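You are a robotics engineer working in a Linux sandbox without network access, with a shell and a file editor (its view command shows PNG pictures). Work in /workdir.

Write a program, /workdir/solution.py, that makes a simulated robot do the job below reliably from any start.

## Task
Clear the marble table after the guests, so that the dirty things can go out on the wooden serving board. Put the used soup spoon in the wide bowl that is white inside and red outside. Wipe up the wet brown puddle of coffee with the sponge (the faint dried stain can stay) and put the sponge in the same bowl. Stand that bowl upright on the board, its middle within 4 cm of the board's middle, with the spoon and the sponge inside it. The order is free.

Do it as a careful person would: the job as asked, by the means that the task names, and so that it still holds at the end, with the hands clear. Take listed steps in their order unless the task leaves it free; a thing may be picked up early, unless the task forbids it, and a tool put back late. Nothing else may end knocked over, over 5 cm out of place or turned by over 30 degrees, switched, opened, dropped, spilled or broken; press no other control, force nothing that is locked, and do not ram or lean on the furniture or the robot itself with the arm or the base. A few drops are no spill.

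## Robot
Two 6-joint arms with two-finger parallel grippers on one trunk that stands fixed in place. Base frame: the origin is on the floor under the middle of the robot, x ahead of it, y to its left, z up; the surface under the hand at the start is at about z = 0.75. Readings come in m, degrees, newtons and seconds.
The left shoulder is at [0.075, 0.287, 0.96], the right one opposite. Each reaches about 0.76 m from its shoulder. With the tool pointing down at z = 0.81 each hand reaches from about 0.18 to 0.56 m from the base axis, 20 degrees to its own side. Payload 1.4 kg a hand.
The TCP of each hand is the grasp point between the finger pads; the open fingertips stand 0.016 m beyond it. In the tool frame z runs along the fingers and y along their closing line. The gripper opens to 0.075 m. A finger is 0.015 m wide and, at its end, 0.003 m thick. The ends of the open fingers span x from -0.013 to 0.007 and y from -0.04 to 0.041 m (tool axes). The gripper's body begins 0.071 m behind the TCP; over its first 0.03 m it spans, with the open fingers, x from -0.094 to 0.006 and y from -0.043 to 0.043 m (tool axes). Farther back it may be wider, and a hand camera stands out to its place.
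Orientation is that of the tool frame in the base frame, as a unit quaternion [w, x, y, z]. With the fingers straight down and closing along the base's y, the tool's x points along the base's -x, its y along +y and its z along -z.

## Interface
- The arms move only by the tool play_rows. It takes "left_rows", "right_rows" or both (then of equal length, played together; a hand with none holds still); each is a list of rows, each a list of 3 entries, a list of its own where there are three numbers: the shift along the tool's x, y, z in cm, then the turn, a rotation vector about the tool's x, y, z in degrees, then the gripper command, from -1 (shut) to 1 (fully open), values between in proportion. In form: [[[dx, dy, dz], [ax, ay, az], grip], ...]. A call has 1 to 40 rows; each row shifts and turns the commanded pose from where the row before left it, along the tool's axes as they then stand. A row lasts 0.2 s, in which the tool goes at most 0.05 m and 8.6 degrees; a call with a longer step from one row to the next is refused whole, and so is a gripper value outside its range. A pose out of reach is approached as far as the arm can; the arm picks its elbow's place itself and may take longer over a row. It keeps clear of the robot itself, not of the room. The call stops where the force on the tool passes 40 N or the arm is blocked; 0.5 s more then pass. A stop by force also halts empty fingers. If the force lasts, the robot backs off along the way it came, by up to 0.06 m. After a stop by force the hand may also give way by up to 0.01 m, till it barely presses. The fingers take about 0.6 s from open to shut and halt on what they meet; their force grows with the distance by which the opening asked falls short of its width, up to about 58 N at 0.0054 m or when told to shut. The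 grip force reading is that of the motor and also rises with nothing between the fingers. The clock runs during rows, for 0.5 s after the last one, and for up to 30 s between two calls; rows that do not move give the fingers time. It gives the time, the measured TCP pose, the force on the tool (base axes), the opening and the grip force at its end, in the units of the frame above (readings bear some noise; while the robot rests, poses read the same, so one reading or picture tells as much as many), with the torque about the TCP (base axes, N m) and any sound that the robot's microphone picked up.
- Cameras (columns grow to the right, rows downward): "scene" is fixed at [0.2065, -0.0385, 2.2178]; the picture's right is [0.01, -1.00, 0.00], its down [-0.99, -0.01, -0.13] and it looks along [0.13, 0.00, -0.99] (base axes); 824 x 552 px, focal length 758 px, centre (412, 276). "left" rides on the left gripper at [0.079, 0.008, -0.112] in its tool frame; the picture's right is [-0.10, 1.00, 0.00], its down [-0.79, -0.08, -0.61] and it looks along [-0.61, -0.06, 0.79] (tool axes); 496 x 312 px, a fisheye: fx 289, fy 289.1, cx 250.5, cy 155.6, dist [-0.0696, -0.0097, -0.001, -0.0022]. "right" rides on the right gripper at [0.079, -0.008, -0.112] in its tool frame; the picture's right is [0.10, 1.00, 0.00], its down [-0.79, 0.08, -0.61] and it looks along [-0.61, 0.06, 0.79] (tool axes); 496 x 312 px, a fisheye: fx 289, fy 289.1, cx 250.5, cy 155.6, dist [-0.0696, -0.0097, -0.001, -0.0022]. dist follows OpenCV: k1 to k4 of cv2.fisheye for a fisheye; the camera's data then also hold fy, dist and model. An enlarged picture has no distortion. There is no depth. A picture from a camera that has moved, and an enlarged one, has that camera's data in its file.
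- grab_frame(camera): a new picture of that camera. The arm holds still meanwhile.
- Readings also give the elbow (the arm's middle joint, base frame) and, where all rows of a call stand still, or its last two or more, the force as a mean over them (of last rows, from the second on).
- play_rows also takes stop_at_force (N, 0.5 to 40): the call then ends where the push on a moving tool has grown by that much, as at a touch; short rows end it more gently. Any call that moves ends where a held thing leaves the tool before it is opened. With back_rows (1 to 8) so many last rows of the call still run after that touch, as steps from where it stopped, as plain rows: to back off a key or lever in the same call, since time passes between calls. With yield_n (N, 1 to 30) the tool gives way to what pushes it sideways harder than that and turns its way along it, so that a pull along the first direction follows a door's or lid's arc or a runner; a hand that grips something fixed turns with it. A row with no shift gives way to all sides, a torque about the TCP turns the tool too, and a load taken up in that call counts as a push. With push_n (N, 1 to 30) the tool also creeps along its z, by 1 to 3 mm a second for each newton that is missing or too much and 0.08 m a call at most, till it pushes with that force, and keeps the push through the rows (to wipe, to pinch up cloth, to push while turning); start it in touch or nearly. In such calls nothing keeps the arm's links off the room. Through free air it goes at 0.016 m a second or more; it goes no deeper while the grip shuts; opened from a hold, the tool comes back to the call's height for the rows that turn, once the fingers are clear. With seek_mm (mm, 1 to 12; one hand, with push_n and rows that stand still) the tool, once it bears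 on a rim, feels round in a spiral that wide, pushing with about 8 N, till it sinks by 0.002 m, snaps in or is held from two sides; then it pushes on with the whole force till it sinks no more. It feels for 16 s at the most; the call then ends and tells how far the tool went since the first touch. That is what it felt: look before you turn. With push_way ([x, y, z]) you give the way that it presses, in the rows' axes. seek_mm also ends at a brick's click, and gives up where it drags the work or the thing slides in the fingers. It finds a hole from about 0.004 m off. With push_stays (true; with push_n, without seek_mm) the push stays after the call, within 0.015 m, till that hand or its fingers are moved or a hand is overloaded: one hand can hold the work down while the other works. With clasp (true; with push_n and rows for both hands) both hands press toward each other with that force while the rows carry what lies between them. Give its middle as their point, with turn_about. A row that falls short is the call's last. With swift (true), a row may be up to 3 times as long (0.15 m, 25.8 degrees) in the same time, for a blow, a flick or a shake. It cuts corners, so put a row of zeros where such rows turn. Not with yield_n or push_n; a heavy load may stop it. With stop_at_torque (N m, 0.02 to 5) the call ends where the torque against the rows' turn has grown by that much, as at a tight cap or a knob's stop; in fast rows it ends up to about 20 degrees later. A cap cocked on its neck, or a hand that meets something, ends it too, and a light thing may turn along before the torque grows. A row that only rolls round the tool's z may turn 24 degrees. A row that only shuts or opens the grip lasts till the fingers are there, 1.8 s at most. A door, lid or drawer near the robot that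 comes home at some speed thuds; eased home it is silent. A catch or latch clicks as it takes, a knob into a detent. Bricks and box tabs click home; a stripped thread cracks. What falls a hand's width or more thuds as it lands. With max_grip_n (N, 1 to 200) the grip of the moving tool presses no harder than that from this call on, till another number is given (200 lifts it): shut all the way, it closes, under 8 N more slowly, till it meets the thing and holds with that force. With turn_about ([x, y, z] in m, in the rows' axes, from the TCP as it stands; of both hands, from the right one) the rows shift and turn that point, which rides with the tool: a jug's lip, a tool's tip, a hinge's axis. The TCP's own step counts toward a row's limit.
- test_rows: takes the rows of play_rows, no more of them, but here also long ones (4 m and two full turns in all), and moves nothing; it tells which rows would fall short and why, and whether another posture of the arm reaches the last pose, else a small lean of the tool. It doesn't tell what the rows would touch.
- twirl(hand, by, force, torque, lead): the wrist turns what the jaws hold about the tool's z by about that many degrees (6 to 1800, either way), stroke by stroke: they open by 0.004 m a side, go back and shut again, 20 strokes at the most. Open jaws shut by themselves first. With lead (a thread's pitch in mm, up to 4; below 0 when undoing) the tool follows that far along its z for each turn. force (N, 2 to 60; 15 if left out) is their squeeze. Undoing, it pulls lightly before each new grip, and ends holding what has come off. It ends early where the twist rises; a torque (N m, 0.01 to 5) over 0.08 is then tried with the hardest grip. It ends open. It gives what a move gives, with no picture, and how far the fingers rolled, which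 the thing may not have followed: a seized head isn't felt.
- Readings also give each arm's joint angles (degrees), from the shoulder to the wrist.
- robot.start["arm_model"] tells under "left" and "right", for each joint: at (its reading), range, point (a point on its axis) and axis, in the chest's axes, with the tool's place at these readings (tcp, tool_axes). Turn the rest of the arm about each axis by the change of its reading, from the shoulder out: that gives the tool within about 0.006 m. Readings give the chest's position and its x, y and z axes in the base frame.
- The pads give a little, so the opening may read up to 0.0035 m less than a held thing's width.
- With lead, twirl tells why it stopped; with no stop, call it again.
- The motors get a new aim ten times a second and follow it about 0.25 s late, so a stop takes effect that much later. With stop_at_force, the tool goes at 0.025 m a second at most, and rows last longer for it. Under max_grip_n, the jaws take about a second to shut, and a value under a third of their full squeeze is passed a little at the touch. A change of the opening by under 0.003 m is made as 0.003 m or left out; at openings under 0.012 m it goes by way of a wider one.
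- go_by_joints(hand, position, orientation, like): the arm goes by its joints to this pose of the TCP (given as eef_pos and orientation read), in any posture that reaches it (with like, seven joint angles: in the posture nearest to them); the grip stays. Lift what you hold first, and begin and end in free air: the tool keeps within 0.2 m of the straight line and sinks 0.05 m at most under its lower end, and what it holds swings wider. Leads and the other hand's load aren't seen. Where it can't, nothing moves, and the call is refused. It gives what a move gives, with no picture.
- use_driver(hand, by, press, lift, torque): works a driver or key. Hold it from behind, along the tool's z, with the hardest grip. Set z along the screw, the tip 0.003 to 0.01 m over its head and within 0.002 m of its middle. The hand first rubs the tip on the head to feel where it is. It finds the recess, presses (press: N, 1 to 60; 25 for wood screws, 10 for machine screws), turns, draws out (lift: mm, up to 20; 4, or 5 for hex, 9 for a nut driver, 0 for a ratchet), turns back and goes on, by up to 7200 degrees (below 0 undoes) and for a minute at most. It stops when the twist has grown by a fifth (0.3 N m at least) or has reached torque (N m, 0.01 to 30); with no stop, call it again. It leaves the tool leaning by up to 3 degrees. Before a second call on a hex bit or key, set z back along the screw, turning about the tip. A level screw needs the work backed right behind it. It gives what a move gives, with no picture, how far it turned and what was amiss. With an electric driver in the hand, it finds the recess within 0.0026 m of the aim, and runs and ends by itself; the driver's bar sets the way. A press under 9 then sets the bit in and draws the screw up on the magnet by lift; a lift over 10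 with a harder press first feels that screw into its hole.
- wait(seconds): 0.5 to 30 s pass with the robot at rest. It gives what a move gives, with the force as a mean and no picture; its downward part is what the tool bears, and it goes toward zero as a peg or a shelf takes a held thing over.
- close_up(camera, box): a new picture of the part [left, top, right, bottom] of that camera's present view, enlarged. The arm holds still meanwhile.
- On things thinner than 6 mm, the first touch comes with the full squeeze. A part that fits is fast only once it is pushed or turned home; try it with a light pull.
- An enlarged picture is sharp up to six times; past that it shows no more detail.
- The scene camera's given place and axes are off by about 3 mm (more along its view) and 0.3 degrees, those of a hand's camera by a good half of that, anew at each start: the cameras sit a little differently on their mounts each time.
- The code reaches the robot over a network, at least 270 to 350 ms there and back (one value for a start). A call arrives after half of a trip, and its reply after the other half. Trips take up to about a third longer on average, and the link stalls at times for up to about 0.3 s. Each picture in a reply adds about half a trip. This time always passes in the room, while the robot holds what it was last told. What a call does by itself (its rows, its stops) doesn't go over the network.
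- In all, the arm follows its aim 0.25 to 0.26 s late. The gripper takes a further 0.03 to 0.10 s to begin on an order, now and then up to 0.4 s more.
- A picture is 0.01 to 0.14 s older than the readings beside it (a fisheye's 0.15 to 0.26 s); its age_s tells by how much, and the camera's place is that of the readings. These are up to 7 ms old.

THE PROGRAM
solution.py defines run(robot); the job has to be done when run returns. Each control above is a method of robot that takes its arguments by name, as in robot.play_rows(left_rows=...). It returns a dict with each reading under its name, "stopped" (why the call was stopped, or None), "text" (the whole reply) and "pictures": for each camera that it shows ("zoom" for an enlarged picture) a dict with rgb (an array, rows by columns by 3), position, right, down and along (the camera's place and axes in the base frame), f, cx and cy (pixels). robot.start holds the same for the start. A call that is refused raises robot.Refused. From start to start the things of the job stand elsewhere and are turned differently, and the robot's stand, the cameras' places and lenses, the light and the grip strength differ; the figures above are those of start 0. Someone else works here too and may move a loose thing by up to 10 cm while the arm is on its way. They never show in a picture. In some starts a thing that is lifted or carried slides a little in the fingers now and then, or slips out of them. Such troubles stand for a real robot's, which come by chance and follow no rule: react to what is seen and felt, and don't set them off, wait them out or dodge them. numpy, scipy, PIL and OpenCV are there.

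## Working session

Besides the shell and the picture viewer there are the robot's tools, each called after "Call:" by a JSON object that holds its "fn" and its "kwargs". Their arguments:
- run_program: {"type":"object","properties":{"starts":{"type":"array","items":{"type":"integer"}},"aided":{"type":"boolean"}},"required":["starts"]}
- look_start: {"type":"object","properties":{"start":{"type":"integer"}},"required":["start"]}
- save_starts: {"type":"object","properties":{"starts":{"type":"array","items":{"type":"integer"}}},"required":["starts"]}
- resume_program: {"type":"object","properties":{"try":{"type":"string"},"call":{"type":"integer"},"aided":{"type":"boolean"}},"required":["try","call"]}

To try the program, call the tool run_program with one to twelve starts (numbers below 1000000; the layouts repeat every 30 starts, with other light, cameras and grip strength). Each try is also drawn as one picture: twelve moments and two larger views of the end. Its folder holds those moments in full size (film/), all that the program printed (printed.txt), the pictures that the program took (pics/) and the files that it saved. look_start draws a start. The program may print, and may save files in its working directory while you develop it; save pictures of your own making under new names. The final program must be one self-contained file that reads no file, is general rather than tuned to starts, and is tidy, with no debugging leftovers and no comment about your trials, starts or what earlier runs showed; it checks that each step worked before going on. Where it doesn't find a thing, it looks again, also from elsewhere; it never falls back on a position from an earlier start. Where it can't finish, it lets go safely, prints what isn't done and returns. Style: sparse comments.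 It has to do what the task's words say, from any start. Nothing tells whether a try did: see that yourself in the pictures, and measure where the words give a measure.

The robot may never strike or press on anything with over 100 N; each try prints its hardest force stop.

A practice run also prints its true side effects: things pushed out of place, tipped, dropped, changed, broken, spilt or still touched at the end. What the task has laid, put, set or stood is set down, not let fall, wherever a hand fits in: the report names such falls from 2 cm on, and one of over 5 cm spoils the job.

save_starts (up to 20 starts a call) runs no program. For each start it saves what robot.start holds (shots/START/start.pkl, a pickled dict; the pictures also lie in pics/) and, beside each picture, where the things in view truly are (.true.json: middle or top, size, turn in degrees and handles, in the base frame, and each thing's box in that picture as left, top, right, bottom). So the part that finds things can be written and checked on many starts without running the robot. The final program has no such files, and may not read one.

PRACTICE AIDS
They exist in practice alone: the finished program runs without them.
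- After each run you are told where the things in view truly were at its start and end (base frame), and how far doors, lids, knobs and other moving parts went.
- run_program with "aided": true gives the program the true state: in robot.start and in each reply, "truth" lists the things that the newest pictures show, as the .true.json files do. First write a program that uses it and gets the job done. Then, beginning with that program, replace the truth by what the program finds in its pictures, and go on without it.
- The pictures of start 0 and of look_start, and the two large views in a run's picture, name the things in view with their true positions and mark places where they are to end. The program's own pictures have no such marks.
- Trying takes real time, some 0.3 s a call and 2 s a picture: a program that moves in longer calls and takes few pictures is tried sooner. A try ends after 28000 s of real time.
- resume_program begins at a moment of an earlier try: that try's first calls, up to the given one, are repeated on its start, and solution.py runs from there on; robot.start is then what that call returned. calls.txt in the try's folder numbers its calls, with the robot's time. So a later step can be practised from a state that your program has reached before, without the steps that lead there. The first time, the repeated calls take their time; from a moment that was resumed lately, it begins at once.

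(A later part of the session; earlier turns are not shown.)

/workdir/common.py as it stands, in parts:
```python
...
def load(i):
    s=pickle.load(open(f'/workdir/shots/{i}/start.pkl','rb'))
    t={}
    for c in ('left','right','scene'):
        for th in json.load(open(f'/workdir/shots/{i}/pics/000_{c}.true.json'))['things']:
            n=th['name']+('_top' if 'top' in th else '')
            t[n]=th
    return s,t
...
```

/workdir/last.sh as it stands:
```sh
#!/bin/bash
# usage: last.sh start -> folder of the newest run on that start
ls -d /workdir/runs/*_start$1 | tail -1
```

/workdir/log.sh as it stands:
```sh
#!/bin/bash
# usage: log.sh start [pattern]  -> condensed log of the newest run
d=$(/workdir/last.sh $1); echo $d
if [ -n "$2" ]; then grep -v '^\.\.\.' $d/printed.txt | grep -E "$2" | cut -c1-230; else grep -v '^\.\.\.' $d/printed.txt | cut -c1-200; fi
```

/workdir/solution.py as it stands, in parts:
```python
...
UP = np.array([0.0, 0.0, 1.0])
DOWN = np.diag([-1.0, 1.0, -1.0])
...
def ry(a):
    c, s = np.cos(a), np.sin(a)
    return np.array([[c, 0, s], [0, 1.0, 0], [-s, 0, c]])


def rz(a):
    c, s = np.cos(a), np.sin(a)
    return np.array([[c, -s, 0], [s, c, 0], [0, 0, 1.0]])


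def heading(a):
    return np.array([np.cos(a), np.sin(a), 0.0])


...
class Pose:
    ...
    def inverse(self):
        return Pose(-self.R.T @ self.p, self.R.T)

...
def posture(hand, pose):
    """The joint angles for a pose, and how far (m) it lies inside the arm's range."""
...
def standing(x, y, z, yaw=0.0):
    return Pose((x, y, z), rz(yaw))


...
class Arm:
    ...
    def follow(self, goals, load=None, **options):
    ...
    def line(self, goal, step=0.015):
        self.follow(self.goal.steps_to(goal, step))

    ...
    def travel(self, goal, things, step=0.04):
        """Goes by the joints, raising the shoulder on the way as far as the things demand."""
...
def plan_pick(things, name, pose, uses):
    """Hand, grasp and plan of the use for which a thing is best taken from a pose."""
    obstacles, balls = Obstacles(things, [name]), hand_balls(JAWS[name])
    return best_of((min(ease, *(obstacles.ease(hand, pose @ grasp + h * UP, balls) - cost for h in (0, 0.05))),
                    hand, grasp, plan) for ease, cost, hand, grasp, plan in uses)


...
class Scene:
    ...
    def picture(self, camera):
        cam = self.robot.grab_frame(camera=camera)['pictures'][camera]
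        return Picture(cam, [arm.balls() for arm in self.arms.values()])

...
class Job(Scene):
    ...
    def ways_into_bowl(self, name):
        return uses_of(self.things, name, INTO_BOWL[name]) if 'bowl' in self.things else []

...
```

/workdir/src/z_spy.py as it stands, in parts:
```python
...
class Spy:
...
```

```bash
cd /workdir && grep -v '^\.\.\.' runs/022_start102/printed.txt | cut -c1-220 | sed -n 1,130p
```

```text
#1 3s l travel<park p[198 450 1000] err[-2 0 0] rot[0.4 0.2 0.1] F[4 2 3] w74.9 g0 
#2 6s r travel<park p[199 -449 1000] err[-1 1 0] rot[-0.1 -0.3 -0.1] F[2 -1 1] w74.9 g0 
#3 pic scene survey spoon[399 -92 759]t0y-64 bowl[545 28 792]t0y44 sponge[476 289 766]top0.782
#4 pic zoom look_into_bowl
#5 pic zoom survey
== survey {'bowl': ('[548 18 750]', 0), 'board': ('[734 -124 750]', 55), 'sponge': ('[479 278 750]', 164), 'spoon': ('[402 -102 750]', -65)} in  coffee 6131 sponge 
   bowl:1.54 board:0.95 bowl:1.56 handle:0.03 sponge:0.00 edge:0.00 sponge:0.97 edge:0.93 spoon:0.89 
-- plan_pick spoon ease 1.00 right 0.0s uses 48 best 1.00
-- plan_pick spoon ease 0.62 left 0.0s uses 27 best 0.86
#6 16s l travel<approach p[391 -79 846] err[-0 -0 0] rot[-0.2 0.2 -0.1] F[-8 8 -0] w50.2 g0 
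#7 17s l line<approach p[390 -80 816] err[-1 -1 0] rot[-0.2 0.1 -0.4] F[3 -3 2] w50.2 g0 
#8 pic left sight board[730 -114 759]t0y-125
   found [399 -73 750] yaw -65 shift [-3 29] sure 0.70
#9 19s l line<approach p[389 -48 792] err[1 2 -2] rot[0.3 0.2 0.2] F[4 -5 0] w50.2 g0 
#10 pic left sight
   found [399 -71 750] yaw -64 shift [0 2] sure 0.77
#11 22s l line<touch_down p[388 -48 771] err[-0 0 3] rot[-0.1 -0.0 0.1] F[-1 1 2] w50.2 g0 
#12 23s l line<touch_down p[388 -48 764] err[0 0 2] rot[-0.1 -0.0 0.1] F[-1 -0 2] w50.2 g0 
#13 25s l line<touch_down p[388 -48 764] err[0 0 8] rot[-0.1 -0.0 0.2] F[-2 2 5] w50.2 g0 
#14 26s l line<take p[388 -48 765] err[0 -0 3] rot[-0.1 -0.0 0.2] F[-1 2 -2] w50.2 g0 
#15 28s l jaws<close_on p[389 -49 765] err[1 -1 4] rot[-0.3 -0.0 0.5] F[1 -1 -0] w8.7 g23 
#16 30s l line<take p[387 -47 794] err[-1 1 -3] rot[0.3 0.5 0.4] F[0 -1 -2] w8.7 g24 
#17 32s l travel<lower_into_bowl p[402 -57 848] err[0 0 0] rot[0.0 0.0 0.0] F[-0 -0 0] w0.0 g28 the left arm was stopped: stopped in row 4 (left hand): the held thing left the tool; the commanded pose is now the measured
the left arm was stopped: stopped in row 4 (left hand): the held thing left the tool; the commanded pose is now the measured one
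#18 35s l recover<run p[391 -34 921] err[1 -0 -1] rot[-0.1 0.2 0.2] F[-1 0 -3] w0.0 g28 
#19 39s l travel<park p[200 450 1000] err[-0 -0 -0] rot[0.1 0.0 0.8] F[4 3 3] w0.0 g28 
#20 pic scene survey spoon[395 -76 759]t0y-58
#21 pic zoom look_into_bowl
#22 pic zoom survey
== survey {'bowl': ('[548 18 750]', 0), 'board': ('[733 -124 750]', 54), 'sponge': ('[479 278 750]', 164), 'spoon': ('[398 -85 750]', -60)} in  coffee 6124 sponge 
   bowl:1.53 board:0.94 bowl:1.56 handle:0.02 sponge:0.00 edge:0.00 sponge:0.97 edge:0.94 spoon:0.91 
-- plan_pick spoon ease 1.00 right 0.0s uses 48 best 1.00
-- plan_pick spoon ease 0.62 left 0.0s uses 27 best 0.86
#23 48s l travel<approach p[384 -66 847] err[-1 -3 1] rot[-0.5 -0.1 -0.1] F[-7 8 -0] w50.2 g0 
#24 49s l line<approach p[382 -64 818] err[-2 -1 2] rot[-0.3 0.4 -0.3] F[0 0 2] w50.2 g0 
#25 pic left sight
   found [395 -57 750] yaw -59 shift [-3 28] sure 0.75
#26 51s l line<approach p[383 -35 791] err[1 0 -3] rot[0.4 0.2 0.1] F[6 -7 -2] w50.2 g0 
#27 pic left sight spoon[473 -41 759]t13y-57
   found [424 -34 750] yaw -50 shift [30 23] sure -0.98
the spoon is not where it was
#28 54s l jaws<recover p[382 -34 793] err[0 1 -1] rot[0.0 -0.1 0.2] F[2 -4 -1] w74.9 g0 
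#29 56s l recover<run p[372 -17 870] err[1 0 -0] rot[-0.3 -0.4 0.4] F[2 -4 -2] w74.9 g0 
#30 60s l travel<park p[201 451 999] err[1 1 -1] rot[-0.1 0.2 0.3] F[2 1 1] w74.9 g0 
#31 pic scene survey
#32 pic zoom look_into_bowl
#33 pic zoom survey
== survey {'bowl': ('[548 18 750]', 0), 'board': ('[733 -124 750]', 54), 'sponge': ('[479 279 750]', 164), 'spoon': ('[549 -53 750]', -124)} in  coffee 6125 sponge 
   bowl:1.46 board:0.94 bowl:1.53 handle:0.02 sponge:0.00 edge:0.00 sponge:0.97 edge:0.93 spoon:0.89 
-- plan_bowl  ease 0.97 left 0.2s 
#34 67s l travel<approach p[420 81 898] err[-2 -1 -2] rot[-0.1 0.4 -0.5] F[-3 1 2] w46.0 g0 
#35 pic scene bowl_is_gone
   found [548 18 750] yaw 0 shift [0 0] sure 1.51
#36 69s l line<approach p[436 74 874] err[-1 0 -1] rot[-0.1 0.5 -0.1] F[-2 2 1] w46.0 g0 
#37 pic left sight
   found [542 29 734] yaw 0 shift [-6 11] sure 1.03
#38 74s l line<approach p[445 76 842] err[-1 0 0] rot[-0.1 0.0 0.1] F[-3 0 3] w46.0 g0 
#39 pic left sight
   found [548 28 731] yaw 0 shift [0 10] sure 0.97
#40 79s l line<place_bowl p[482 58 790] err[1 -1 0] rot[-0.2 -0.0 -0.0] F[-3 1 1] w46.0 g0 
#41 81s l jaws<close_on p[486 57 792] err[4 -2 2] rot[-0.2 -1.2 -0.0] F[-3 0 1] w10.6 g51 
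#42 83s l bear<place_bowl p[487 55 794] err[6 -4 4] rot[-0.6 -1.4 0.1] F[-0 1 -4] w10.6 g51 
#43 84s l line<carry_to p[483 57 839] err[2 -2 -2] rot[-0.2 -0.4 0.2] F[0 1 -9] w10.6 g51 
#44 86s l line<carry_to p[491 99 841] err[1 2 -0] rot[0.4 0.3 0.2] F[4 -2 -6] w10.6 g51 
#45 88s l line<carry_to p[497 136 841] err[-1 1 -0] rot[0.8 0.3 0.3] F[5 -2 -6] w10.6 g51 
#46 90s l line<carry_to p[507 174 841] err[-0 2 -0] rot[0.6 0.4 0.2] F[5 -2 -5] w10.6 g51 
#47 92s l line<place_bowl p[508 173 795] err[-0 1 0] rot[0.1 0.0 0.3] F[-0 -1 -3] w10.6 g51 
#48 94s l place_bowl<run p[508 173 792] err[1 1 3] rot[0.2 -0.5 0.3] F[-1 1 5] w10.6 g51 
#49 96s l jaws<let_go p[508 173 792] err[0 1 2] rot[0.2 -0.5 0.3] F[-1 0 3] w46.4 g0 
#50 98s l line<place_bowl p[454 186 872] err[1 -1 0] rot[-0.0 -0.3 0.2] F[2 -1 -1] w46.4 g0 
#51 102s l travel<park p[200 450 999] err[-0 -0 -1] rot[0.3 -0.1 0.2] F[3 1 0] w46.4 g0 
#52 pic scene survey bowl[575 163 792]t0y62
#53 pic zoom look_into_bowl
#54 pic zoom survey
== survey {'bowl': ('[578 152 750]', 0), 'board': ('[733 -124 750]', 54), 'sponge': ('[479 279 750]', 164), 'spoon': ('[476 -50 750]', -57)} in  coffee 4683 sponge 
   bowl:1.48 board:0.94 bowl:1.48 handle:0.01 sponge:0.00 edge:0.00 sponge:0.97 edge:0.93 spoon:0.93 
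-- plan_pick spoon ease 1.00 right 0.0s uses 48 best 1.00
-- plan_pick spoon ease 0.71 left 0.0s uses 18 best 0.86
#55 111s l travel<approach p[460 -30 846] err[-1 -2 0] rot[-0.2 0.5 0.1] F[-7 6 -1] w50.5 g0 
#56 112s l line<approach p[461 -31 818] err[-1 -2 2] rot[-0.4 0.3 -0.2] F[3 -2 1] w50.5 g0 
#57 pic left sight
   found [471 -22 750] yaw -56 shift [-5 28] sure 0.69
#58 114s l line<approach p[456 -1 790] err[-0 1 -4] rot[0.1 0.2 -0.2] F[7 -6 -2] w50.5 g0 
#59 pic left sight
   found [468 -17 750] yaw -55 shift [-2 5] sure 0.67
#60 117s l line<touch_down p[454 4 770] err[1 0 2] rot[-0.1 -0.1 0.0] F[3 -3 0] w50.5 g0 
#61 118s l line<touch_down p[454 5 765] err[0 1 3] rot[0.0 0.1 -0.1] F[-0 1 2] w50.5 g0 
#62 119s l line<touch_down p[454 4 764] err[1 1 8] rot[-0.0 0.1 0.0] F[-1 1 4] w50.5 g0 
#63 121s l line<touch_down p[454 4 763] err[0 1 13] rot[-0.1 0.2 -0.0] F[-3 1 7] w50.5 g0 
#64 122s l line<take p[454 4 764] err[1 1 3] rot[-0.2 0.1 0.0] F[-1 -0 -2] w50.5 g0 
#65 124s l jaws<close_on p[456 4 766] err[2 0 4] rot[-0.1 -0.1 0.2] F[0 0 0] w8.7 g35 
#66 126s l line<take p[453 6 793] err[-0 3 -3] rot[0.5 0.6 0.2] F[-0 0 -3] w8.7 g34 
#67 131s l travel<lower_into_bowl p[581 165 963] err[0 0 0] rot[0.0 0.0 0.0] F[0 0 0] w0.0 g36 the left arm was stopped: stopped in row 18 (left hand): the held thing left the tool; the commanded pose is now the measured
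the left arm was stopped: stopped in row 18 (left hand): the held thing left the tool; the commanded pose is now the measured one
#68 138s l travel<park p[200 450 1000] err[-0 -0 0] rot[0.1 -0.3 -0.2] F[4 3 3] w0.0 g36 
#69 pic scene survey spoon[600 220 815]t42y-113
#70 pic zoom look_into_bowl
#71 pic zoom survey
== survey {'bowl': ('[578 152 750]', 0), 'board': ('[734 -124 750]', 55), 'spoon': ('[599 204 808]', -112), 'sponge': ('[479 279 750]', 163)} in {'spoon'} coffee 4704 sponge 
   bowl:1.45 board:0.94 bowl:1.44 handle:0.34 sponge:0.00 edge:0.00 sponge:0.97 edge:0.93 
-- plan_pick sponge ease 0.48 left 0.0s uses 16 best 1.00
-- plan_pick sponge ease 0.48 left 0.0s uses 12 best 0.97
#72 144s l travel<approach p[470 281 874] err[-1 1 -1] rot[-0.2 0.5 -0.1] F[3 0 1] w74.9 g0 
#73 145s l line<approach p[471 281 845] err[0 1 0] rot[-0.2 0.3 -0.1] F[-1 -1 3] w74.9 g0 
#74 pic left sight
   found [457 295 750] yaw 163 shift [-21 17] sure 0.97
#75 147s l line<approach p[448 297 809] err[-1 -0 -1] rot[0.0 -0.0 0.2] F[-0 -1 2] w74.9 g0 
#76 pic left sight
   found [462 295 750] yaw 164 shift [5 0] sure 0.81
#77 149s l line<approach p[453 298 808] err[-2 1 -2] rot[0.6 0.3 0.1] F[-3 1 1] w74.9 g0 
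#78 pic left sight
   found [464 295 750] yaw 166 shift [2 0] sure 0.83
#79 152s l line<touch_down p[457 297 766] err[0 0 0] rot[0.0 0.1 -0.2] F[0 0 2] w74.9 g0 
#80 154s l line<touch_down p[458 297 760] err[2 0 0] rot[0.0 -0.0 -0.2] F[-0 -0 3] w74.9 g0 
#81 155s l line<touch_down p[458 298 759] err[2 1 6] rot[-0.0 -0.1 -0.2] F[-2 2 6] w74.5 g0 
#82 156s l line<touch_down p[458 297 759] err[2 0 11] rot[-0.1 -0.1 -0.2] F[-5 1 11] w74.5 g0 
#83 158s l line<take p[458 297 770] err[2 0 2] rot[-0.2 -0.1 0.0] F[0 1 -3] w74.9 g0 
#84 162s l jaws<close_on p[462 297 774] err[6 -0 6] rot[-0.0 -0.8 -0.0] F[3 2 -2] w35.3 g8 
#85 164s l line<take p[459 297 804] err[3 0 1] rot[-0.1 -0.5 -0.1] F[-3 -0 -4] w33.4 g7 
#86 170s l travel<rub p[380 158 806] err[-4 2 -2] rot[0.3 0.8 -0.2] F[3 -0 1] w33.4 g8 
#87 171s l line<rub p[382 157 787] err[-3 0 -1] rot[0.2 0.6 -0.3] F[-2 1 2] w33.4 g7 
#88 172s l line<touch_down p[386 155 777] err[2 -1 3] rot[-0.3 -0.6 -0.4] F[-1 1 4] w33.4 g8 
#89 174s l line<touch_down p[387 154 773] err[3 -2 5] rot[-0.6 -0.8 -0.3] F[-0 1 6] w33.8 g8 
#90 175s l line<touch_down p[388 154 770] err[4 -2 8] rot[-0.7 -0.8 -0.0] F[-3 2 10] w33.8 g9 
#91 177s l rub<use p[386 155 772] err[2 -1 2] rot[-0.2 -0.3 0.1] F[2 0 4] w33.8 g9 
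#92 180s l line<rub p[264 124 772] err[13 3 2] rot[0.5 -3.2 1.0] F[5 -1 2] w33.8 g8 
#93 182s l line<rub p[255 134 773] err[8 -3 3] rot[-0.9 -2.1 0.3] F[-1 -2 1] w33.8 g8 
#94 185s l line<rub p[352 164 769] err[-28 -8 -2] rot[-2.7 6.5 -0.1] F[-7 -2 8] w33.8 g9 
#95 186s l line<rub p[360 178 771] err[-16 -11 0] rot[-3.1 3.8 -0.6] F[3 -5 3] w33.8 g9 
#96 190s l line<rub p[255 156 772] err[13 2 2] rot[0.6 -2.9 0.9] F[4 0 2] w33.8 g8 
```

```bash
cd /workdir && grep -v '^\.\.\.' runs/022_start102/printed.txt | cut -c1-220 | sed -n 185,300p; sed -n 60,70p runs/022_start102/calls.txt | cut -c1-600
```

```text
#141 280s l line<touch_down p[566 155 808] err[5 -2 8] rot[-0.5 -1.1 -0.1] F[-4 1 2] w27.7 g8 
#142 282s l line<touch_down p[567 154 806] err[6 -3 12] rot[-0.6 -1.4 -0.1] F[-2 -0 3] w27.7 g8 
#143 283s l line<touch_down p[568 154 803] err[7 -3 15] rot[-0.8 -1.8 -0.2] F[-3 0 5] w27.7 g8 
#144 284s l line<set_down p[565 154 814] err[5 -3 2] rot[-0.5 -0.8 -0.2] F[1 -1 -2] w27.7 g8 
#145 286s l jaws<let_go p[565 154 814] err[5 -3 2] rot[-0.5 -0.8 -0.2] F[-0 -1 -2] w74.9 g0 
#146 288s l line<set_down p[564 156 844] err[3 -1 1] rot[-0.4 -0.3 -0.1] F[-1 0 -2] w74.9 g0 
#147 290s l line<set_down p[563 156 903] err[2 -1 1] rot[-0.4 -0.2 -0.2] F[-2 -0 -3] w74.9 g0 
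#148 296s l jaws<set_down p[564 156 908] err[3 -1 6] rot[-0.4 -0.8 -0.4] F[4 -1 1] w0.0 g10 
#149 300s l travel<park p[202 450 1001] err[2 -1 1] rot[0.5 -0.2 -0.0] F[3 3 2] w0.0 g10 
#150 pic scene survey spoon[601 220 816]t43y-113 sponge[583 152 806]top0.829
#151 pic zoom look_into_bowl
#152 pic zoom survey
== survey {'bowl': ('[578 152 750]', 0), 'board': ('[733 -124 750]', 54), 'spoon': ('[599 204 808]', -112), 'sponge': ('[590 142 795]', 14)} in {'spoon', 'sponge'} coffee None sponge 
   bowl:1.51 board:0.94 bowl:1.48 handle:0.27 sponge:0.99 edge:1.00 
-- plan_bowl  ease 0.80 right 0.2s 
#153 307s r travel<approach p[450 86 898] err[-1 -2 -2] rot[-0.3 0.5 -0.1] F[-3 -4 2] w36.1 g0 
#154 pic scene bowl_is_gone
   found [578 152 750] yaw 0 shift [0 0] sure 1.58
#155 309s r line<approach p[465 96 873] err[-2 -1 -2] rot[0.0 0.6 -0.1] F[-3 -3 1] w36.1 g0 
#156 pic right sight
   found [586 172 764] yaw -0 shift [8 20] sure 0.72
#157 313s r line<approach p[485 124 865] err[1 1 1] rot[0.1 -0.2 0.2] F[-5 -6 1] w36.1 g0 
#158 pic right sight
   found [585 174 762] yaw -0 shift [7 22] sure 0.83
#159 318s r line<place_bowl p[512 142 813] err[-0 0 0] rot[0.2 -0.0 -0.2] F[-7 -6 1] w36.1 g0 
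#160 320s r jaws<close_on p[517 149 822] err[5 8 10] rot[1.5 -1.6 0.3] F[-3 -0 1] w10.3 g51 
#161 322s r bear<place_bowl p[519 149 826] err[7 8 13] rot[2.0 -2.2 0.2] F[7 7 -4] w10.3 g51 
#162 324s r line<carry_to p[498 130 839] err[0 0 0] rot[0.0 0.0 0.0] F[-1 0 -2] w11.0 g51 the right arm was stopped: stopped in row 5 (right hand): the arm was blocked; the commanded pose is now the measured one
the right arm was stopped: stopped in row 5 (right hand): the arm was blocked; the commanded pose is now the measured one
#163 326s r line<touch_down p[498 130 839] err[-0 0 0] rot[0.2 0.0 0.0] F[-0 -0 -1] w10.6 g51 
#164 327s r line<touch_down p[500 132 837] err[2 2 4] rot[0.6 -0.6 -0.1] F[-2 -2 2] w10.6 g51 
#165 328s r line<touch_down p[501 133 836] err[3 3 9] rot[1.0 -1.1 -0.0] F[-2 -2 3] w10.6 g52 
#166 329s r line<recover p[500 132 839] err[1 2 3] rot[0.6 -0.5 0.1] F[4 3 -4] w10.6 g51 
#167 331s r jaws<recover p[503 135 842] err[5 5 6] rot[1.4 -1.5 -0.1] F[1 1 -2] w41.0 g1 
#168 333s r recover<run p[481 123 924] err[9 8 16] rot[3.6 -3.6 -0.3] F[4 2 -0] w40.7 g0 
#169 338s r travel<park p[199 -443 965] err[-1 7 -35] rot[3.4 -3.4 -0.4] F[2 -2 2] w40.7 g0 
#170 pic scene survey spoon[582 209 818]t45y-98 bowl[557 143 792]t0y58 sponge[571 137 801]top0.833
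#171 pic zoom look_into_bowl
#172 pic zoom survey
== survey {'bowl': ('[560 132 750]', 0), 'board': ('[733 -124 750]', 54), 'spoon': ('[577 186 808]', -108), 'sponge': ('[577 126 795]', 7)} in {'spoon', 'sponge'} coffee None sponge 
   bowl:1.51 board:0.94 bowl:1.45 handle:0.26 sponge:0.99 edge:0.99 
-- plan_bowl  ease 0.90 right 0.2s 
#173 344s r travel<approach p[433 71 906] err[-1 3 7] rot[0.0 -0.5 0.2] F[-3 -3 0] w35.7 g0 
#174 pic scene bowl_is_gone
   found [558 132 750] yaw 0 shift [-2 0] sure 1.58
#175 346s r line<approach p[448 79 882] err[-0 2 7] rot[0.5 -0.4 0.1] F[-7 -4 0] w35.7 g0 
#176 pic right sight
   found [566 152 764] yaw -0 shift [6 20] sure 0.77
#177 351s r line<approach p[464 103 864] err[-1 0 1] rot[0.1 -0.2 -0.1] F[-7 -6 -0] w35.7 g0 
#178 pic right sight
   found [571 153 760] yaw -0 shift [11 21] sure 0.79
#179 356s r line<place_bowl p[499 116 808] err[1 -2 -0] rot[-0.3 -0.1 0.2] F[-6 -5 2] w35.7 g0 
#180 357s r jaws<close_on p[506 123 818] err[8 5 9] rot[0.9 -1.6 0.2] F[-1 -0 3] w9.9 g51 
#181 359s r bear<place_bowl p[508 124 820] err[9 5 11] rot[1.3 -2.2 0.2] F[-5 -6 -2] w9.9 g51 
#182 362s r line<carry_to p[483 103 830] err[0 0 0] rot[0.0 0.0 0.0] F[-1 0 -3] w9.9 g50 the right arm was stopped: stopped in row 5 (right hand): the arm was blocked; the commanded pose is now the measured one
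the right arm was stopped: stopped in row 5 (right hand): the arm was blocked; the commanded pose is now the measured one
#183 363s r line<touch_down p[483 103 829] err[0 0 -0] rot[0.0 0.0 0.0] F[0 -0 -2] w9.9 g51 
#184 364s r line<touch_down p[484 104 828] err[2 1 4] rot[0.5 -0.6 -0.1] F[-3 -2 0] w9.9 g51 
#185 365s r line<touch_down p[487 107 826] err[4 4 9] rot[1.2 -1.3 -0.0] F[-4 -3 1] w9.9 g52 
#186 366s r line<recover p[487 107 828] err[4 4 2] rot[1.1 -1.3 -0.0] F[-2 -3 -6] w9.9 g52 
#187 368s r jaws<recover p[488 107 830] err[5 5 3] rot[1.3 -1.4 -0.0] F[-3 -2 -4] w39.9 g0 
#188 370s r recover<run p[468 97 916] err[10 8 17] rot[3.6 -4.2 -0.5] F[4 1 -1] w39.9 g0 
#189 374s r travel<park p[201 -443 964] err[1 7 -35] rot[3.8 -4.3 -0.3] F[2 -3 2] w39.9 g0 
#190 pic scene survey spoon[553 177 815]t43y-88 bowl[534 119 792]t0y52 sponge[548 112 802]top0.845
#191 pic zoom look_into_bowl
#192 pic zoom survey
== survey {'bowl': ('[536 110 750]', 0), 'board': ('[733 -124 750]', 54), 'spoon': ('[548 165 808]', -102), 'sponge': ('[555 102 795]', 4)} in {'spoon', 'sponge'} coffee None sponge 
   bowl:1.56 board:0.94 bowl:1.48 handle:0.21 sponge:0.88 edge:0.92 
-- plan_bowl  ease 0.90 right 0.2s 
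#193 381s r travel<approach p[409 49 906] err[-0 3 6] rot[0.6 -0.4 -0.0] F[-4 -5 1] w35.7 g0 
#194 pic scene bowl_is_gone
   found [536 108 750] yaw 0 shift [0 -2] sure 1.59
#195 383s r line<approach p[424 56 880] err[-1 1 5] rot[0.3 -0.2 -0.2] F[-5 -4 -1] w35.7 g0 
#196 pic right sight
   found [547 129 761] yaw -0 shift [11 19] sure 0.74
#197 387s r line<approach p[447 78 860] err[2 -1 -1] rot[0.0 -0.3 0.1] F[-3 -4 0] w35.7 g0 
#198 pic right sight
   found [547 130 760] yaw -0 shift [11 20] sure 0.80
#199 392s r line<place_bowl p[472 96 809] err[-2 -0 -0] rot[0.0 0.4 0.1] F[-5 -4 2] w35.7 g0 
#200 394s r jaws<close_on p[480 104 818] err[6 7 10] rot[1.2 -1.6 0.2] F[-0 0 2] w10.3 g51 
#201 396s r bear<place_bowl p[482 104 820] err[7 8 12] rot[1.7 -1.9 0.1] F[-3 -3 -3] w10.3 g51 
#202 398s r line<carry_to p[473 96 854] err[-1 -1 -7] rot[-0.5 0.6 -0.0] F[0 1 -8] w10.3 g51 
#203 399s r line<carry_to p[498 67 859] err[-2 -1 -2] rot[-0.4 0.4 -0.3] F[4 3 -7] w10.3 g51 
#204 401s r line<carry_to p[527 40 865] err[0 -0 5] rot[0.0 -0.3 -0.2] F[-1 -1 -4] w10.3 g51 
#205 403s r line<carry_to p[552 12 865] err[-1 -1 5] rot[0.0 -0.5 -0.3] F[-8 -5 -6] w10.3 g50 
#206 404s r line<carry_to p[580 -16 866] err[-0 -0 5] rot[0.2 -0.4 -0.1] F[-8 -5 -6] w10.3 g51 
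#207 406s r line<carry_to p[608 -44 866] err[-0 -0 5] rot[0.5 -0.4 -0.1] F[-9 -4 -6] w10.3 g50 
#208 408s r line<carry_to p[637 -71 866] err[0 -0 6] rot[0.3 -0.5 -0.1] F[1 1 -6] w10.3 g51 
#209 410s r line<carry_to p[664 -100 866] err[-1 -1 5] rot[0.3 -0.5 -0.2] F[-14 -4 -6] w10.3 g51 
#210 pic scene board_is_gone spoon[782 -85 859]t41y-136 bowl[728 -113 840]t9y14 sponge[736 -128 847]top0.886
   board gone False
#211 412s r line<place_bowl p[667 -99 840] err[2 -0 9] rot[0.3 -0.7 -0.6] F[-2 -1 -2] w10.3 g51 
#212 414s r place_bowl<run p[667 -99 836] err[2 -0 10] rot[0.2 -1.0 -0.5] F[6 2 4] w10.3 g51 
#213 416s r jaws<let_go p[666 -98 836] err[1 1 10] rot[-0.3 -0.9 -0.2] F[0 -0 0] w36.5 g0 
#214 419s r line<place_bowl p[607 -97 910] err[-1 2 1] rot[0.4 0.1 -0.2] F[6 3 1] w36.5 g0 
#215 423s r travel<park p[198 -447 1002] err[-2 3 2] rot[0.1 -0.3 -0.1] F[0 -0 0] w36.5 g0 
#216 pic scene survey spoon[780 -77 832]t43y-127 bowl[728 -108 810]t0y15 sponge[736 -121 820]top0.863
#217 pic zoom look_into_bowl
#218 pic zoom survey
== survey {'bowl': ('[730 -118 768]', 0), 'board': ('[734 -124 750]', 55), 'spoon': ('[777 -87 826]', -146), 'sponge': ('[740 -128 813]', 141)} in {'spoon', 'sponge'} coffee None sponge 
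   bowl:1.65 board:0.82 bowl:1.71 handle:0.29 sponge:0.99 edge:0.99 
All done.

60 116.6 s play_rows
61 117.9 s play_rows
62 119.2 s play_rows
63 120.6 s play_rows
64 121.7 s play_rows
65 124.4 s play_rows
66 126.0 s play_rows
67 130.9 s play_rows
68 137.7 s play_rows
69 138.1 s grab_frame
70 139.0 s close_up
```

```bash
cd /workdir && cat ed.py fr.py | head -60; ls dev | head -50; ls runs/022_start102; ls runs | tail -5
```

```text
def sub(name, old, new):
    import glob
    path = glob.glob(f'/workdir/src/{name}_*.py')[0]
    s = open(path).read(); assert s.count(old) == 1, (path, old, s.count(old)); open(path, 'w').write(s.replace(old, new))
def between(name, start, end, new):
    import glob
    path = glob.glob(f'/workdir/src/{name}_*.py')[0]
    s = open(path).read(); i = s.index(start); j = s.index(end, i) if end else len(s); open(path, 'w').write(s[:i] + new + s[j:])
from lib import *
# usage: fr.py run cols height n...  raw frames
fr=pickle.load(open(sys.argv[1]+'/frames.pkl','rb')); d={str(f['n']):f for f in fr}
sheet([label(d[n]['cam']['rgb'][...,::-1].copy(),n) for n in sys.argv[4:]],int(sys.argv[2]),int(sys.argv[3]))
b_vision_v2.py
base.py
bowl_fits.pkl
bowl_views.pkl
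e2.py
e3.py
e4.py
e5.py
e6.py
fric.py
short.py
src_v1
src_v2
src_v3
x1.py
calls.txt
film
film.png
frames.pkl
pics
printed.txt
solution.py
022_start64
022_start65
022_start66
022_start68
022_start72
```

```bash
cd /workdir && cat > dev/r1.py <<'EOF'

def run(robot):
    s = Spy(robot)
    job = Job(s)
    th = job.things
    th['bowl'] = standing(.578, .152, .75); th['board'] = standing(.733, -.124, .75, np.radians(54)); th['spoon'] = standing(.476, -.050, .75, np.radians(-57)); th['sponge'] = standing(.479, .279, .75, np.radians(164))
    ease, hand, grasp, there = plan_pick(th, 'spoon', th['spoon'], job.ways_into_bowl('spoon'))
    print(hand, grasp.p, np.degrees(np.arccos(-grasp.R[2, 2])), there.p, Rotation.from_matrix(there.R).as_euler('zyx', degrees=True))
    arm = job.arms[hand]
    arm.opening = 0; arm.held = 'spoon'; arm.grasp = grasp
    goals = []
    f = arm.follow
    arm.follow = lambda g, *a, **k: goals.extend(g)
    arm.travel(there @ grasp + 0.1 * UP, th, 0.025)
    arm.follow = f
    print(len(goals))
    try:
        job.picture(hand)
        for k in range(0, len(goals), 3):
            arm.follow(goals[k:k + 3])
            job.picture(hand)
            print(np.degrees(posture(hand, arm.pose)[0]).round(), 'spoon slope', np.degrees(np.arcsin((arm.pose @ grasp.inverse()).R[2, :2])).round())
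        job.picture('scene')
    except Setback as e:
        print(e)
        job.picture(hand)
    print('\n' + '.' * 2500)
    pickle.dump(s.frames, open('frames.pkl', 'wb'))
EOF
cat src/[a-e]_*.py src/z_spy.py dev/r1.py > solution.py
```

```text
(no output)
```

Call:
{"fn": "resume_program", "kwargs": {"try": "022_start102", "call": 66, "aided": true}}

```text
start 102: the program ran to its end; ended at 139 s after 11 calls; force stops 0; side effects: soup spoon was dropped, not set down; dish sponge was laid on the spill, not wiped over it; soup spoon was let fall 18 cm into its place; picture: runs/023_start102/film.png
truly, at the start (base frame, m): soup spoon middle [0.399, -0.092, 0.759], turned -64.0 degrees; noodle bowl middle [0.545, 0.028, 0.792], turned 44.0 degrees; sponge middle [0.476, 0.289, 0.766]; wooden serving board top [0.73, -0.114, 0.768], turned -125.0 degrees
truly, at the end (base frame, m): soup spoon middle [0.579, 0.03, 0.76], turned -156.0 degrees; noodle bowl middle [0.575, 0.163, 0.792], turned 62.0 degrees; sponge middle [0.476, 0.289, 0.766]; wooden serving board top [0.73, -0.114, 0.768], turned -125.0 degrees; wooden serving board middle [0.73, -0.114, 0.759], turned -125.0 degrees
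................................................................................................................................................................................................................................................................................................................................................................................................................................................................................................................................................................................................................................................................................................................................................................................................................................................................................................................................................................................................................................................................................................................................................................................................................................................................................................................................................................................................................................................................................................................................................................................................................................................................................................................................................................................................................................................................................................................................................................................................................................................................................................................................................................................................................................................................................................................................................................................................................................................................................................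...................................................................................................
```

```bash
cd /workdir && ./log.sh 102; python3 fr.py runs/023_start102 3 312 1 3 5 7 9 11
```

```text
/workdir/runs/023_start102
left [-0.02547232  0.          0.01603508] 19.999999999999993 [0.59927496 0.19619402 0.81788056] [-108.08447784  -36.02236898   40.36049047]
23
#1 pic left run spoon[473 -37 786]t15y-58 bowl[575 163 792]t0y62 sponge[476 289 766]top0.782 board[730 -114 759]t0y-125
#2 129s l run<<module> p[485 17 866] err[2 0 7] rot[-0.6 -0.8 0.5] F[4 -3 -2] w8.7 g34 
#3 pic left run spoon[503 -28 864]t7y-63
[-35.  41.  76.  37.  -3. -25.] spoon slope [5. 8.]
#4 131s l run<<module> p[513 45 914] err[1 0 9] rot[-0.7 -0.9 0.6] F[-2 0 -2] w8.7 g34 
#5 pic left run spoon[528 -1 908]t4y-68
[-33.  37.  74.  39.   1. -38.] spoon slope [ 4. 19.]
#6 133s l run<<module> p[532 76 948] err[-1 0 8] rot[-0.6 -0.9 0.4] F[-5 3 -4] w8.7 g34 
#7 pic left run spoon[545 32 939]t14y-73
[-31.  34.  74.  41.   6. -51.] spoon slope [-2. 28.]
#8 135s l run<<module> p[549 108 975] err[-2 1 9] rot[-0.4 -0.5 0.3] F[-7 4 -5] w8.7 g34 
#9 pic left run spoon[560 65 962]t24y-77
[-29.  32.  72.  43.  10. -63.] spoon slope [-11.  33.]
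#10 138s l run<<module> p[565 137 995] err[0 0 0] rot[0.0 0.0 0.0] F[0 0 -0] w0.0 g40 the left arm was stopped: stopped in row 3 (left hand): the held thing left the tool; the commanded pose is now th
the left arm was stopped: stopped in row 3 (left hand): the held thing left the tool; the commanded pose is now the measured one
#11 pic left run spoon[579 30 760]t178y-156
```

View /workdir/view/z.png

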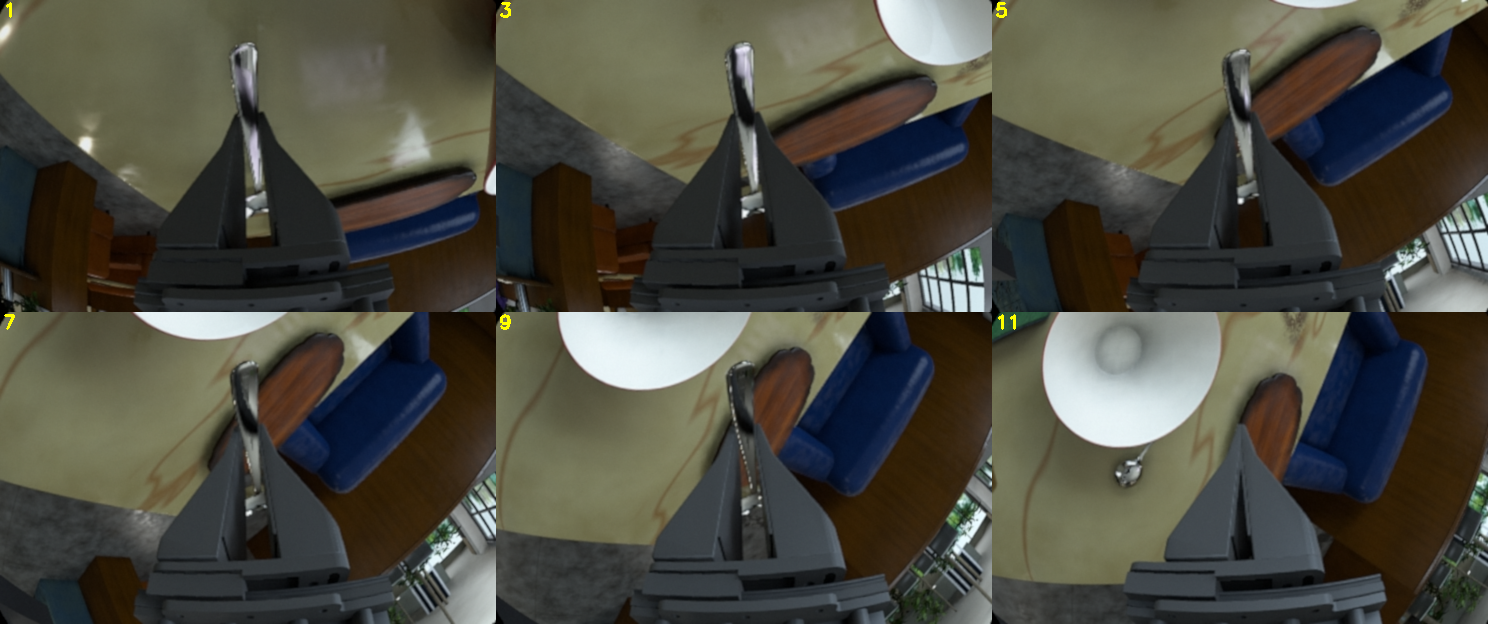

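```bash
cd /workdir && python3 - <<'EOF'
import pickle
fr=pickle.load(open('runs/023_start102/frames.pkl','rb'))
print(fr[0]['truth']['spoon'])
EOF
cat > dev/r2.py <<'EOF'

def run(robot):
    s = Spy(robot)
    job = Job(s)
    th = job.things
    th['bowl'] = standing(.578, .152, .75); th['board'] = standing(.733, -.124, .75, np.radians(54)); th['sponge'] = standing(.479, .279, .75, np.radians(164))
    arm, other = job.arms['left'], job.arms['right']
    arm.opening = 0
    try:
        arm.line(arm.goal + 0.08 * UP)
        for az in (32, 65):
            R = rz(np.radians(az)) @ ry(np.radians(-50)) @ DOWN
            cam = arm.goal.p + (0, -0.03, -0.01) - 0.25 * heading(np.radians(az))
            goal = Pose(cam - R @ (0.079, -0.008, -0.112), R)
            print(posture('right', goal))
            if posture('right', goal)[1] < 0: continue
            other.travel(goal, th)
            job.picture('right')
            s.close_up(camera='right', box=[130, 70, 370, 220])
    except Setback as e:
        print(e)
    print('\n' + '.' * 2500)
    pickle.dump(s.frames, open('frames.pkl', 'wb'))
EOF
cat src/[a-e]_*.py src/z_spy.py dev/r2.py > solution.py
python3 - <<'EOF'
from solution import *
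for az in (0,15,32,50,65,80):
  for pit in (30,40,50):
    for dz in (0,.05,.1):
      R = rz(np.radians(az)) @ ry(np.radians(-pit)) @ DOWN
      cam = np.array([.453,-.024,.863+dz]) - 0.25 * heading(np.radians(az))
      goal = Pose(cam - R @ (0.079, -0.008, -0.112), R)
      q,m=posture('right',goal)
      if m>0: print(az,pit,dz,np.degrees(q).round(),round(m,3))
EOF
```

```text
{'name': 'soup spoon', 'centre': [0.473, -0.037, 0.786], 'size': [0.177, 0.045, 0.018], 'yaw': -58.0, 'tilt': 15, 'foot_top_z': [0.769, 0.803], 'handles': [[0.46, -0.016, 0.786]]}
0 30 0 [ 52.  26. 115.  19. -23. -48.] 0.19
0 30 0.05 [ 52.  20. 111.  29. -23. -48.] 0.174
0 30 0.1 [ 52.  16. 104.  40. -23. -48.] 0.152
0 40 0 [ 55.  22. 120.  12. -32. -47.] 0.192
0 40 0.05 [ 55.  16. 115.  23. -32. -47.] 0.188
0 40 0.1 [ 55.  12. 108.  35. -32. -47.] 0.164
0 50 0 [ 58.  18. 125.   5. -40. -45.] 0.167
0 50 0.05 [ 58.  11. 119.  17. -40. -45.] 0.167
0 50 0.1 [ 58.   7. 112.  28. -40. -45.] 0.167
15 30 0 [ 47.  20. 126.   8. -15. -28.] 0.171
15 30 0.05 [ 47.  13. 121.  19. -15. -28.] 0.187
15 30 0.1 [ 47.   8. 115.  31. -15. -28.] 0.187
15 40 0 [ 49.  14. 132.  -2. -21. -27.] 0.149
15 40 0.05 [ 49.   7. 127.  11. -21. -27.] 0.167
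15 40 0.1 [ 49.   2. 120.  23. -21. -27.] 0.193
15 50 0 [ 51.   9. 139. -12. -27. -25.] 0.127
15 50 0.05 [ 51.   1. 133.   2. -27. -25.] 0.146
15 50 0.1 [ 51.  -4. 125.  14. -27. -25.] 0.173
32 30 0 [ 38.  16. 132.   2.  -3.  -5.] 0.15
32 30 0.05 [ 38.   9. 127.  14.  -3.  -5.] 0.167
32 30 0.1 [ 38.   4. 120.  26.  -3.  -5.] 0.191
32 40 0 [ 39.  10. 139.  -9.  -4.  -5.] 0.126
32 40 0.05 [ 39.   2. 134.   5.  -4.  -5.] 0.144
32 40 0.1 [ 39.  -3. 126.  17.  -4.  -5.] 0.17
32 50 0 [ 39.   4. 146. -20.  -6.  -5.] 0.101
32 50 0.05 [ 39.  -5. 140.  -5.  -6.  -5.] 0.121
32 50 0.1 [ 39. -10. 132.   8.  -6.  -5.] 0.149
50 30 0 [ 28.  17. 130.   4.  11.  19.] 0.156
50 30 0.05 [ 28.  10. 126.  16.  11.  19.] 0.173
50 30 0.1 [ 28.   5. 119.  28.  11.  19.] 0.197
50 40 0 [ 27.  11. 137.  -6.  15.  18.] 0.133
50 40 0.05 [ 27.   4. 132.   7.  15.  18.] 0.151
50 40 0.1 [ 27.  -2. 124.  20.  15.  18.] 0.177
50 50 0 [ 25.   6. 144. -17.  19.  16.] 0.109
50 50 0.05 [ 25.  -3. 138.  -2.  19.  16.] 0.129
50 50 0.1 [ 25.  -8. 130.  11.  19.  16.] 0.157
65 30 0 [ 22.  22. 123.  13.  20.  39.] 0.182
65 30 0.05 [ 22.  15. 118.  24.  20.  39.] 0.199
65 30 0.1 [ 22.  11. 111.  35.  20.  39.] 0.176
65 40 0 [ 19.  17. 128.   5.  27.  38.] 0.164
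65 40 0.05 [ 19.  10. 123.  17.  27.  38.] 0.182
65 40 0.1 [ 19.   5. 116.  29.  27.  38.] 0.191
65 50 0 [ 16.  12. 134.  -4.  35.  36.] 0.144
65 50 0.05 [ 16.   5. 128.   9.  35.  36.] 0.164
65 50 0.1 [ 16.   0. 120.  21.  35.  36.] 0.185
80 30 0 [ 17.  29. 110.  26.  26.  59.] 0.173
80 30 0.05 [ 17.  24. 106.  36.  26.  59.] 0.158
80 30 0.1 [17. 20. 99. 47. 26. 59.] 0.136
80 40 0 [ 14.  25. 114.  22.  36.  60.] 0.182
80 40 0.05 [ 14.  20. 108.  33.  36.  60.] 0.166
80 40 0.1 [ 14.  16. 101.  43.  36.  60.] 0.143
80 50 0 [ 11.  22. 117.  18.  46.  59.] 0.148
80 50 0.05 [ 11.  17. 111.  29.  46.  59.] 0.148
80 50 0.1 [ 11.  13. 104.  40.  46.  59.] 0.148
```

Call:
{"fn": "resume_program", "kwargs": {"try": "022_start102", "call": 66, "aided": true}}

```text
start 102: the program ran to its end; ended at 137 s after 7 calls; force stops 0; side effects: soup spoon is still touched; dish sponge was laid on the spill, not wiped over it; picture: runs/024_start102/film.png
truly, at the start (base frame, m): soup spoon middle [0.399, -0.092, 0.759], turned -64.0 degrees; noodle bowl middle [0.545, 0.028, 0.792], turned 44.0 degrees; sponge middle [0.476, 0.289, 0.766]; wooden serving board top [0.73, -0.114, 0.768], turned -125.0 degrees
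truly, at the end (base frame, m): soup spoon middle [0.475, -0.037, 0.875], turned -58.0 degrees; noodle bowl middle [0.575, 0.163, 0.792], turned 62.0 degrees; sponge middle [0.476, 0.289, 0.766]; wooden serving board top [0.73, -0.114, 0.768], turned -125.0 degrees; wooden serving board middle [0.73, -0.114, 0.759], turned -125.0 degrees
.........................................................................................................................................................................................................................................................................................................................................................................................................................................................................................................................................................................................................................................................................................................................................................................................................................................................................................................................................................................................................................................................................................................................................................................................................................................................................................................................................................................................................................................................................................................................................................................................................................................................................................................................................................................................................................................................................................................................................................................................................................................................................................................................................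..........................................................................................................................................................................................................................................................................................................................................................................................................................................................
```

```bash
cd /workdir && ./log.sh 102; python3 fr.py $(./last.sh 102) 2 500 3 4 6 7
```

```text
/workdir/runs/024_start102
#1 128s l line<run p[454 6 880] err[1 -1 7] rot[-0.5 -0.7 -0.1] F[-1 0 -3] w8.7 g34 
(array([ 0.68535045,  0.07334116,  2.54922637, -0.34966479, -0.09706094,
       -0.08179169]), np.float64(0.10101996339107))
#2 132s r travel<run p[353 -78 850] err[1 -1 -1] rot[-0.2 0.2 -0.0] F[0 -1 3] w74.9 g0 
#3 pic right run spoon[474 -37 874]t14y-58 bowl[575 163 792]t0y62 sponge[476 289 766]top0.782 board[730 -114 759]t0y-125
#4 pic zoom <module>
(array([ 0.28634042,  0.20741014,  2.33083103, -0.06416264,  0.61207195,
        0.62988788]), np.float64(0.14469903158223546))
#5 136s r travel<run p[399 -124 851] err[1 -1 -1] rot[-0.1 -0.2 -0.2] F[-2 0 -2] w74.9 g0 
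#6 pic right run spoon[475 -37 875]t14y-58
#7 pic zoom <module>
```

View /workdir/view/z.png

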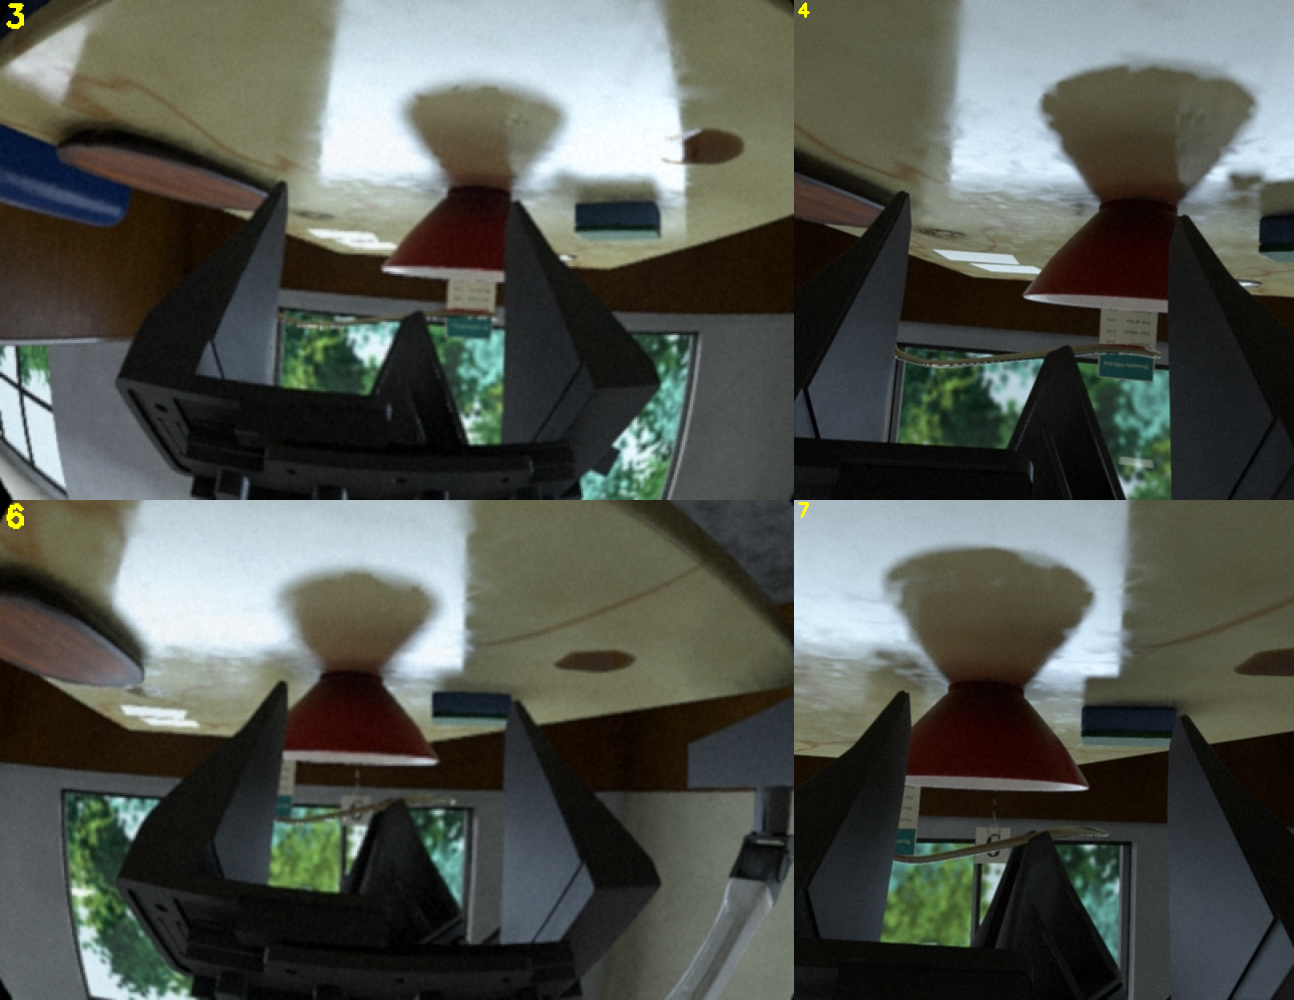

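```bash
cd /workdir && cat > dev/r3.py <<'EOF'

def run(robot):
    s = Spy(robot)
    job = Job(s)
    th = job.things
    th['bowl'] = standing(.578, .152, .75); th['board'] = standing(.733, -.124, .75, np.radians(54)); th['sponge'] = standing(.479, .279, .75, np.radians(164))
    other = job.arms['right']
    try:
        for az, d, z in ((33, .22, .83), (33, .22, .80), (33, .2, .79)):
            R = rz(np.radians(az)) @ ry(np.radians(-50)) @ DOWN
            cam = np.array([.473, -.041, z]) - d * heading(np.radians(az))
            goal = Pose(cam - R @ (0.079, -0.008, -0.112), R)
            print(posture('right', goal))
            if posture('right', goal)[1] < 0: continue
            if z > .82: other.travel(goal, th)
            else: other.line(goal)
            job.picture('right')
            s.close_up(camera='right', box=[100, 20, 400, 170])
    except Setback as e:
        print(e)
    print('\n' + '.' * 2500)
    pickle.dump(s.frames, open('frames.pkl', 'wb'))
EOF
cat src/[a-e]_*.py src/z_spy.py dev/r3.py > solution.py
```

```text
(no output)
```

Call:
{"fn": "resume_program", "kwargs": {"try": "022_start102", "call": 52, "aided": true}}

```text
start 102: the program ran to its end; ended at 113 s after 9 calls; force stops 0; side effects: dish sponge was laid on the spill, not wiped over it; picture: runs/025_start102/film.png
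truly, at the start (base frame, m): soup spoon middle [0.399, -0.092, 0.759], turned -64.0 degrees; noodle bowl middle [0.545, 0.028, 0.792], turned 44.0 degrees; sponge middle [0.476, 0.289, 0.766]; wooden serving board top [0.73, -0.114, 0.768], turned -125.0 degrees
truly, at the end (base frame, m): soup spoon middle [0.473, -0.041, 0.759], turned -57.0 degrees; noodle bowl middle [0.575, 0.163, 0.792], turned 62.0 degrees; sponge middle [0.476, 0.289, 0.766]; wooden serving board top [0.73, -0.114, 0.768], turned -125.0 degrees; wooden serving board middle [0.73, -0.114, 0.759], turned -125.0 degrees
..........................................................................................................................................................................................................................................................................................................................................................................................................................................................................................................................................................................................................................................................................................................................................................................................................................................................................................................................................................................................................................................................................................................................................................................................................................................................................................................................................................................................................................................................................................................................................................................................................................................................................................................................................................................................................................................................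.........................................................................................................................................................................................................................................................................................................................................................................................................................................................................................................................................................................................................................................................................................................................................
```

```bash
cd /workdir && ./log.sh 102; python3 fr.py $(./last.sh 102) 1 600 6 9
```

```text
/workdir/runs/025_start102
(array([ 5.76876188e-01,  3.10884517e-01,  2.44651833e+00, -4.88474607e-01,
       -7.02872413e-04, -5.89780114e-04]), np.float64(0.12156157319124024))
#1 106s r travel<run p[398 -81 817] err[-1 -1 -2] rot[-0.2 0.2 -0.5] F[1 0 4] w74.9 g0 
#2 pic right run spoon[473 -41 759]t13y-57 bowl[575 163 792]t0y62 sponge[476 289 766]top0.782 board[730 -114 759]t0y-125
#3 pic zoom <module>
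(array([ 5.76876188e-01,  4.31772517e-01,  2.46437925e+00, -6.27223533e-01,
       -7.02872413e-04, -5.89780114e-04]), np.float64(0.11798938797262011))
#4 109s r line<run p[398 -81 787] err[-1 -1 -1] rot[-0.2 0.1 -0.5] F[0 0 3] w74.9 g0 
#5 pic right run
#6 pic zoom <module>
(array([ 5.76819707e-01,  5.15888620e-01,  2.37916124e+00, -6.26121654e-01,
       -6.59605322e-04, -5.53474691e-04]), np.float64(0.13503298941064373))
#7 112s r line<run p[416 -69 779] err[1 -0 1] rot[-0.0 -0.3 -0.4] F[-3 -1 2] w74.9 g0 
#8 pic right run
#9 pic zoom <module>
```

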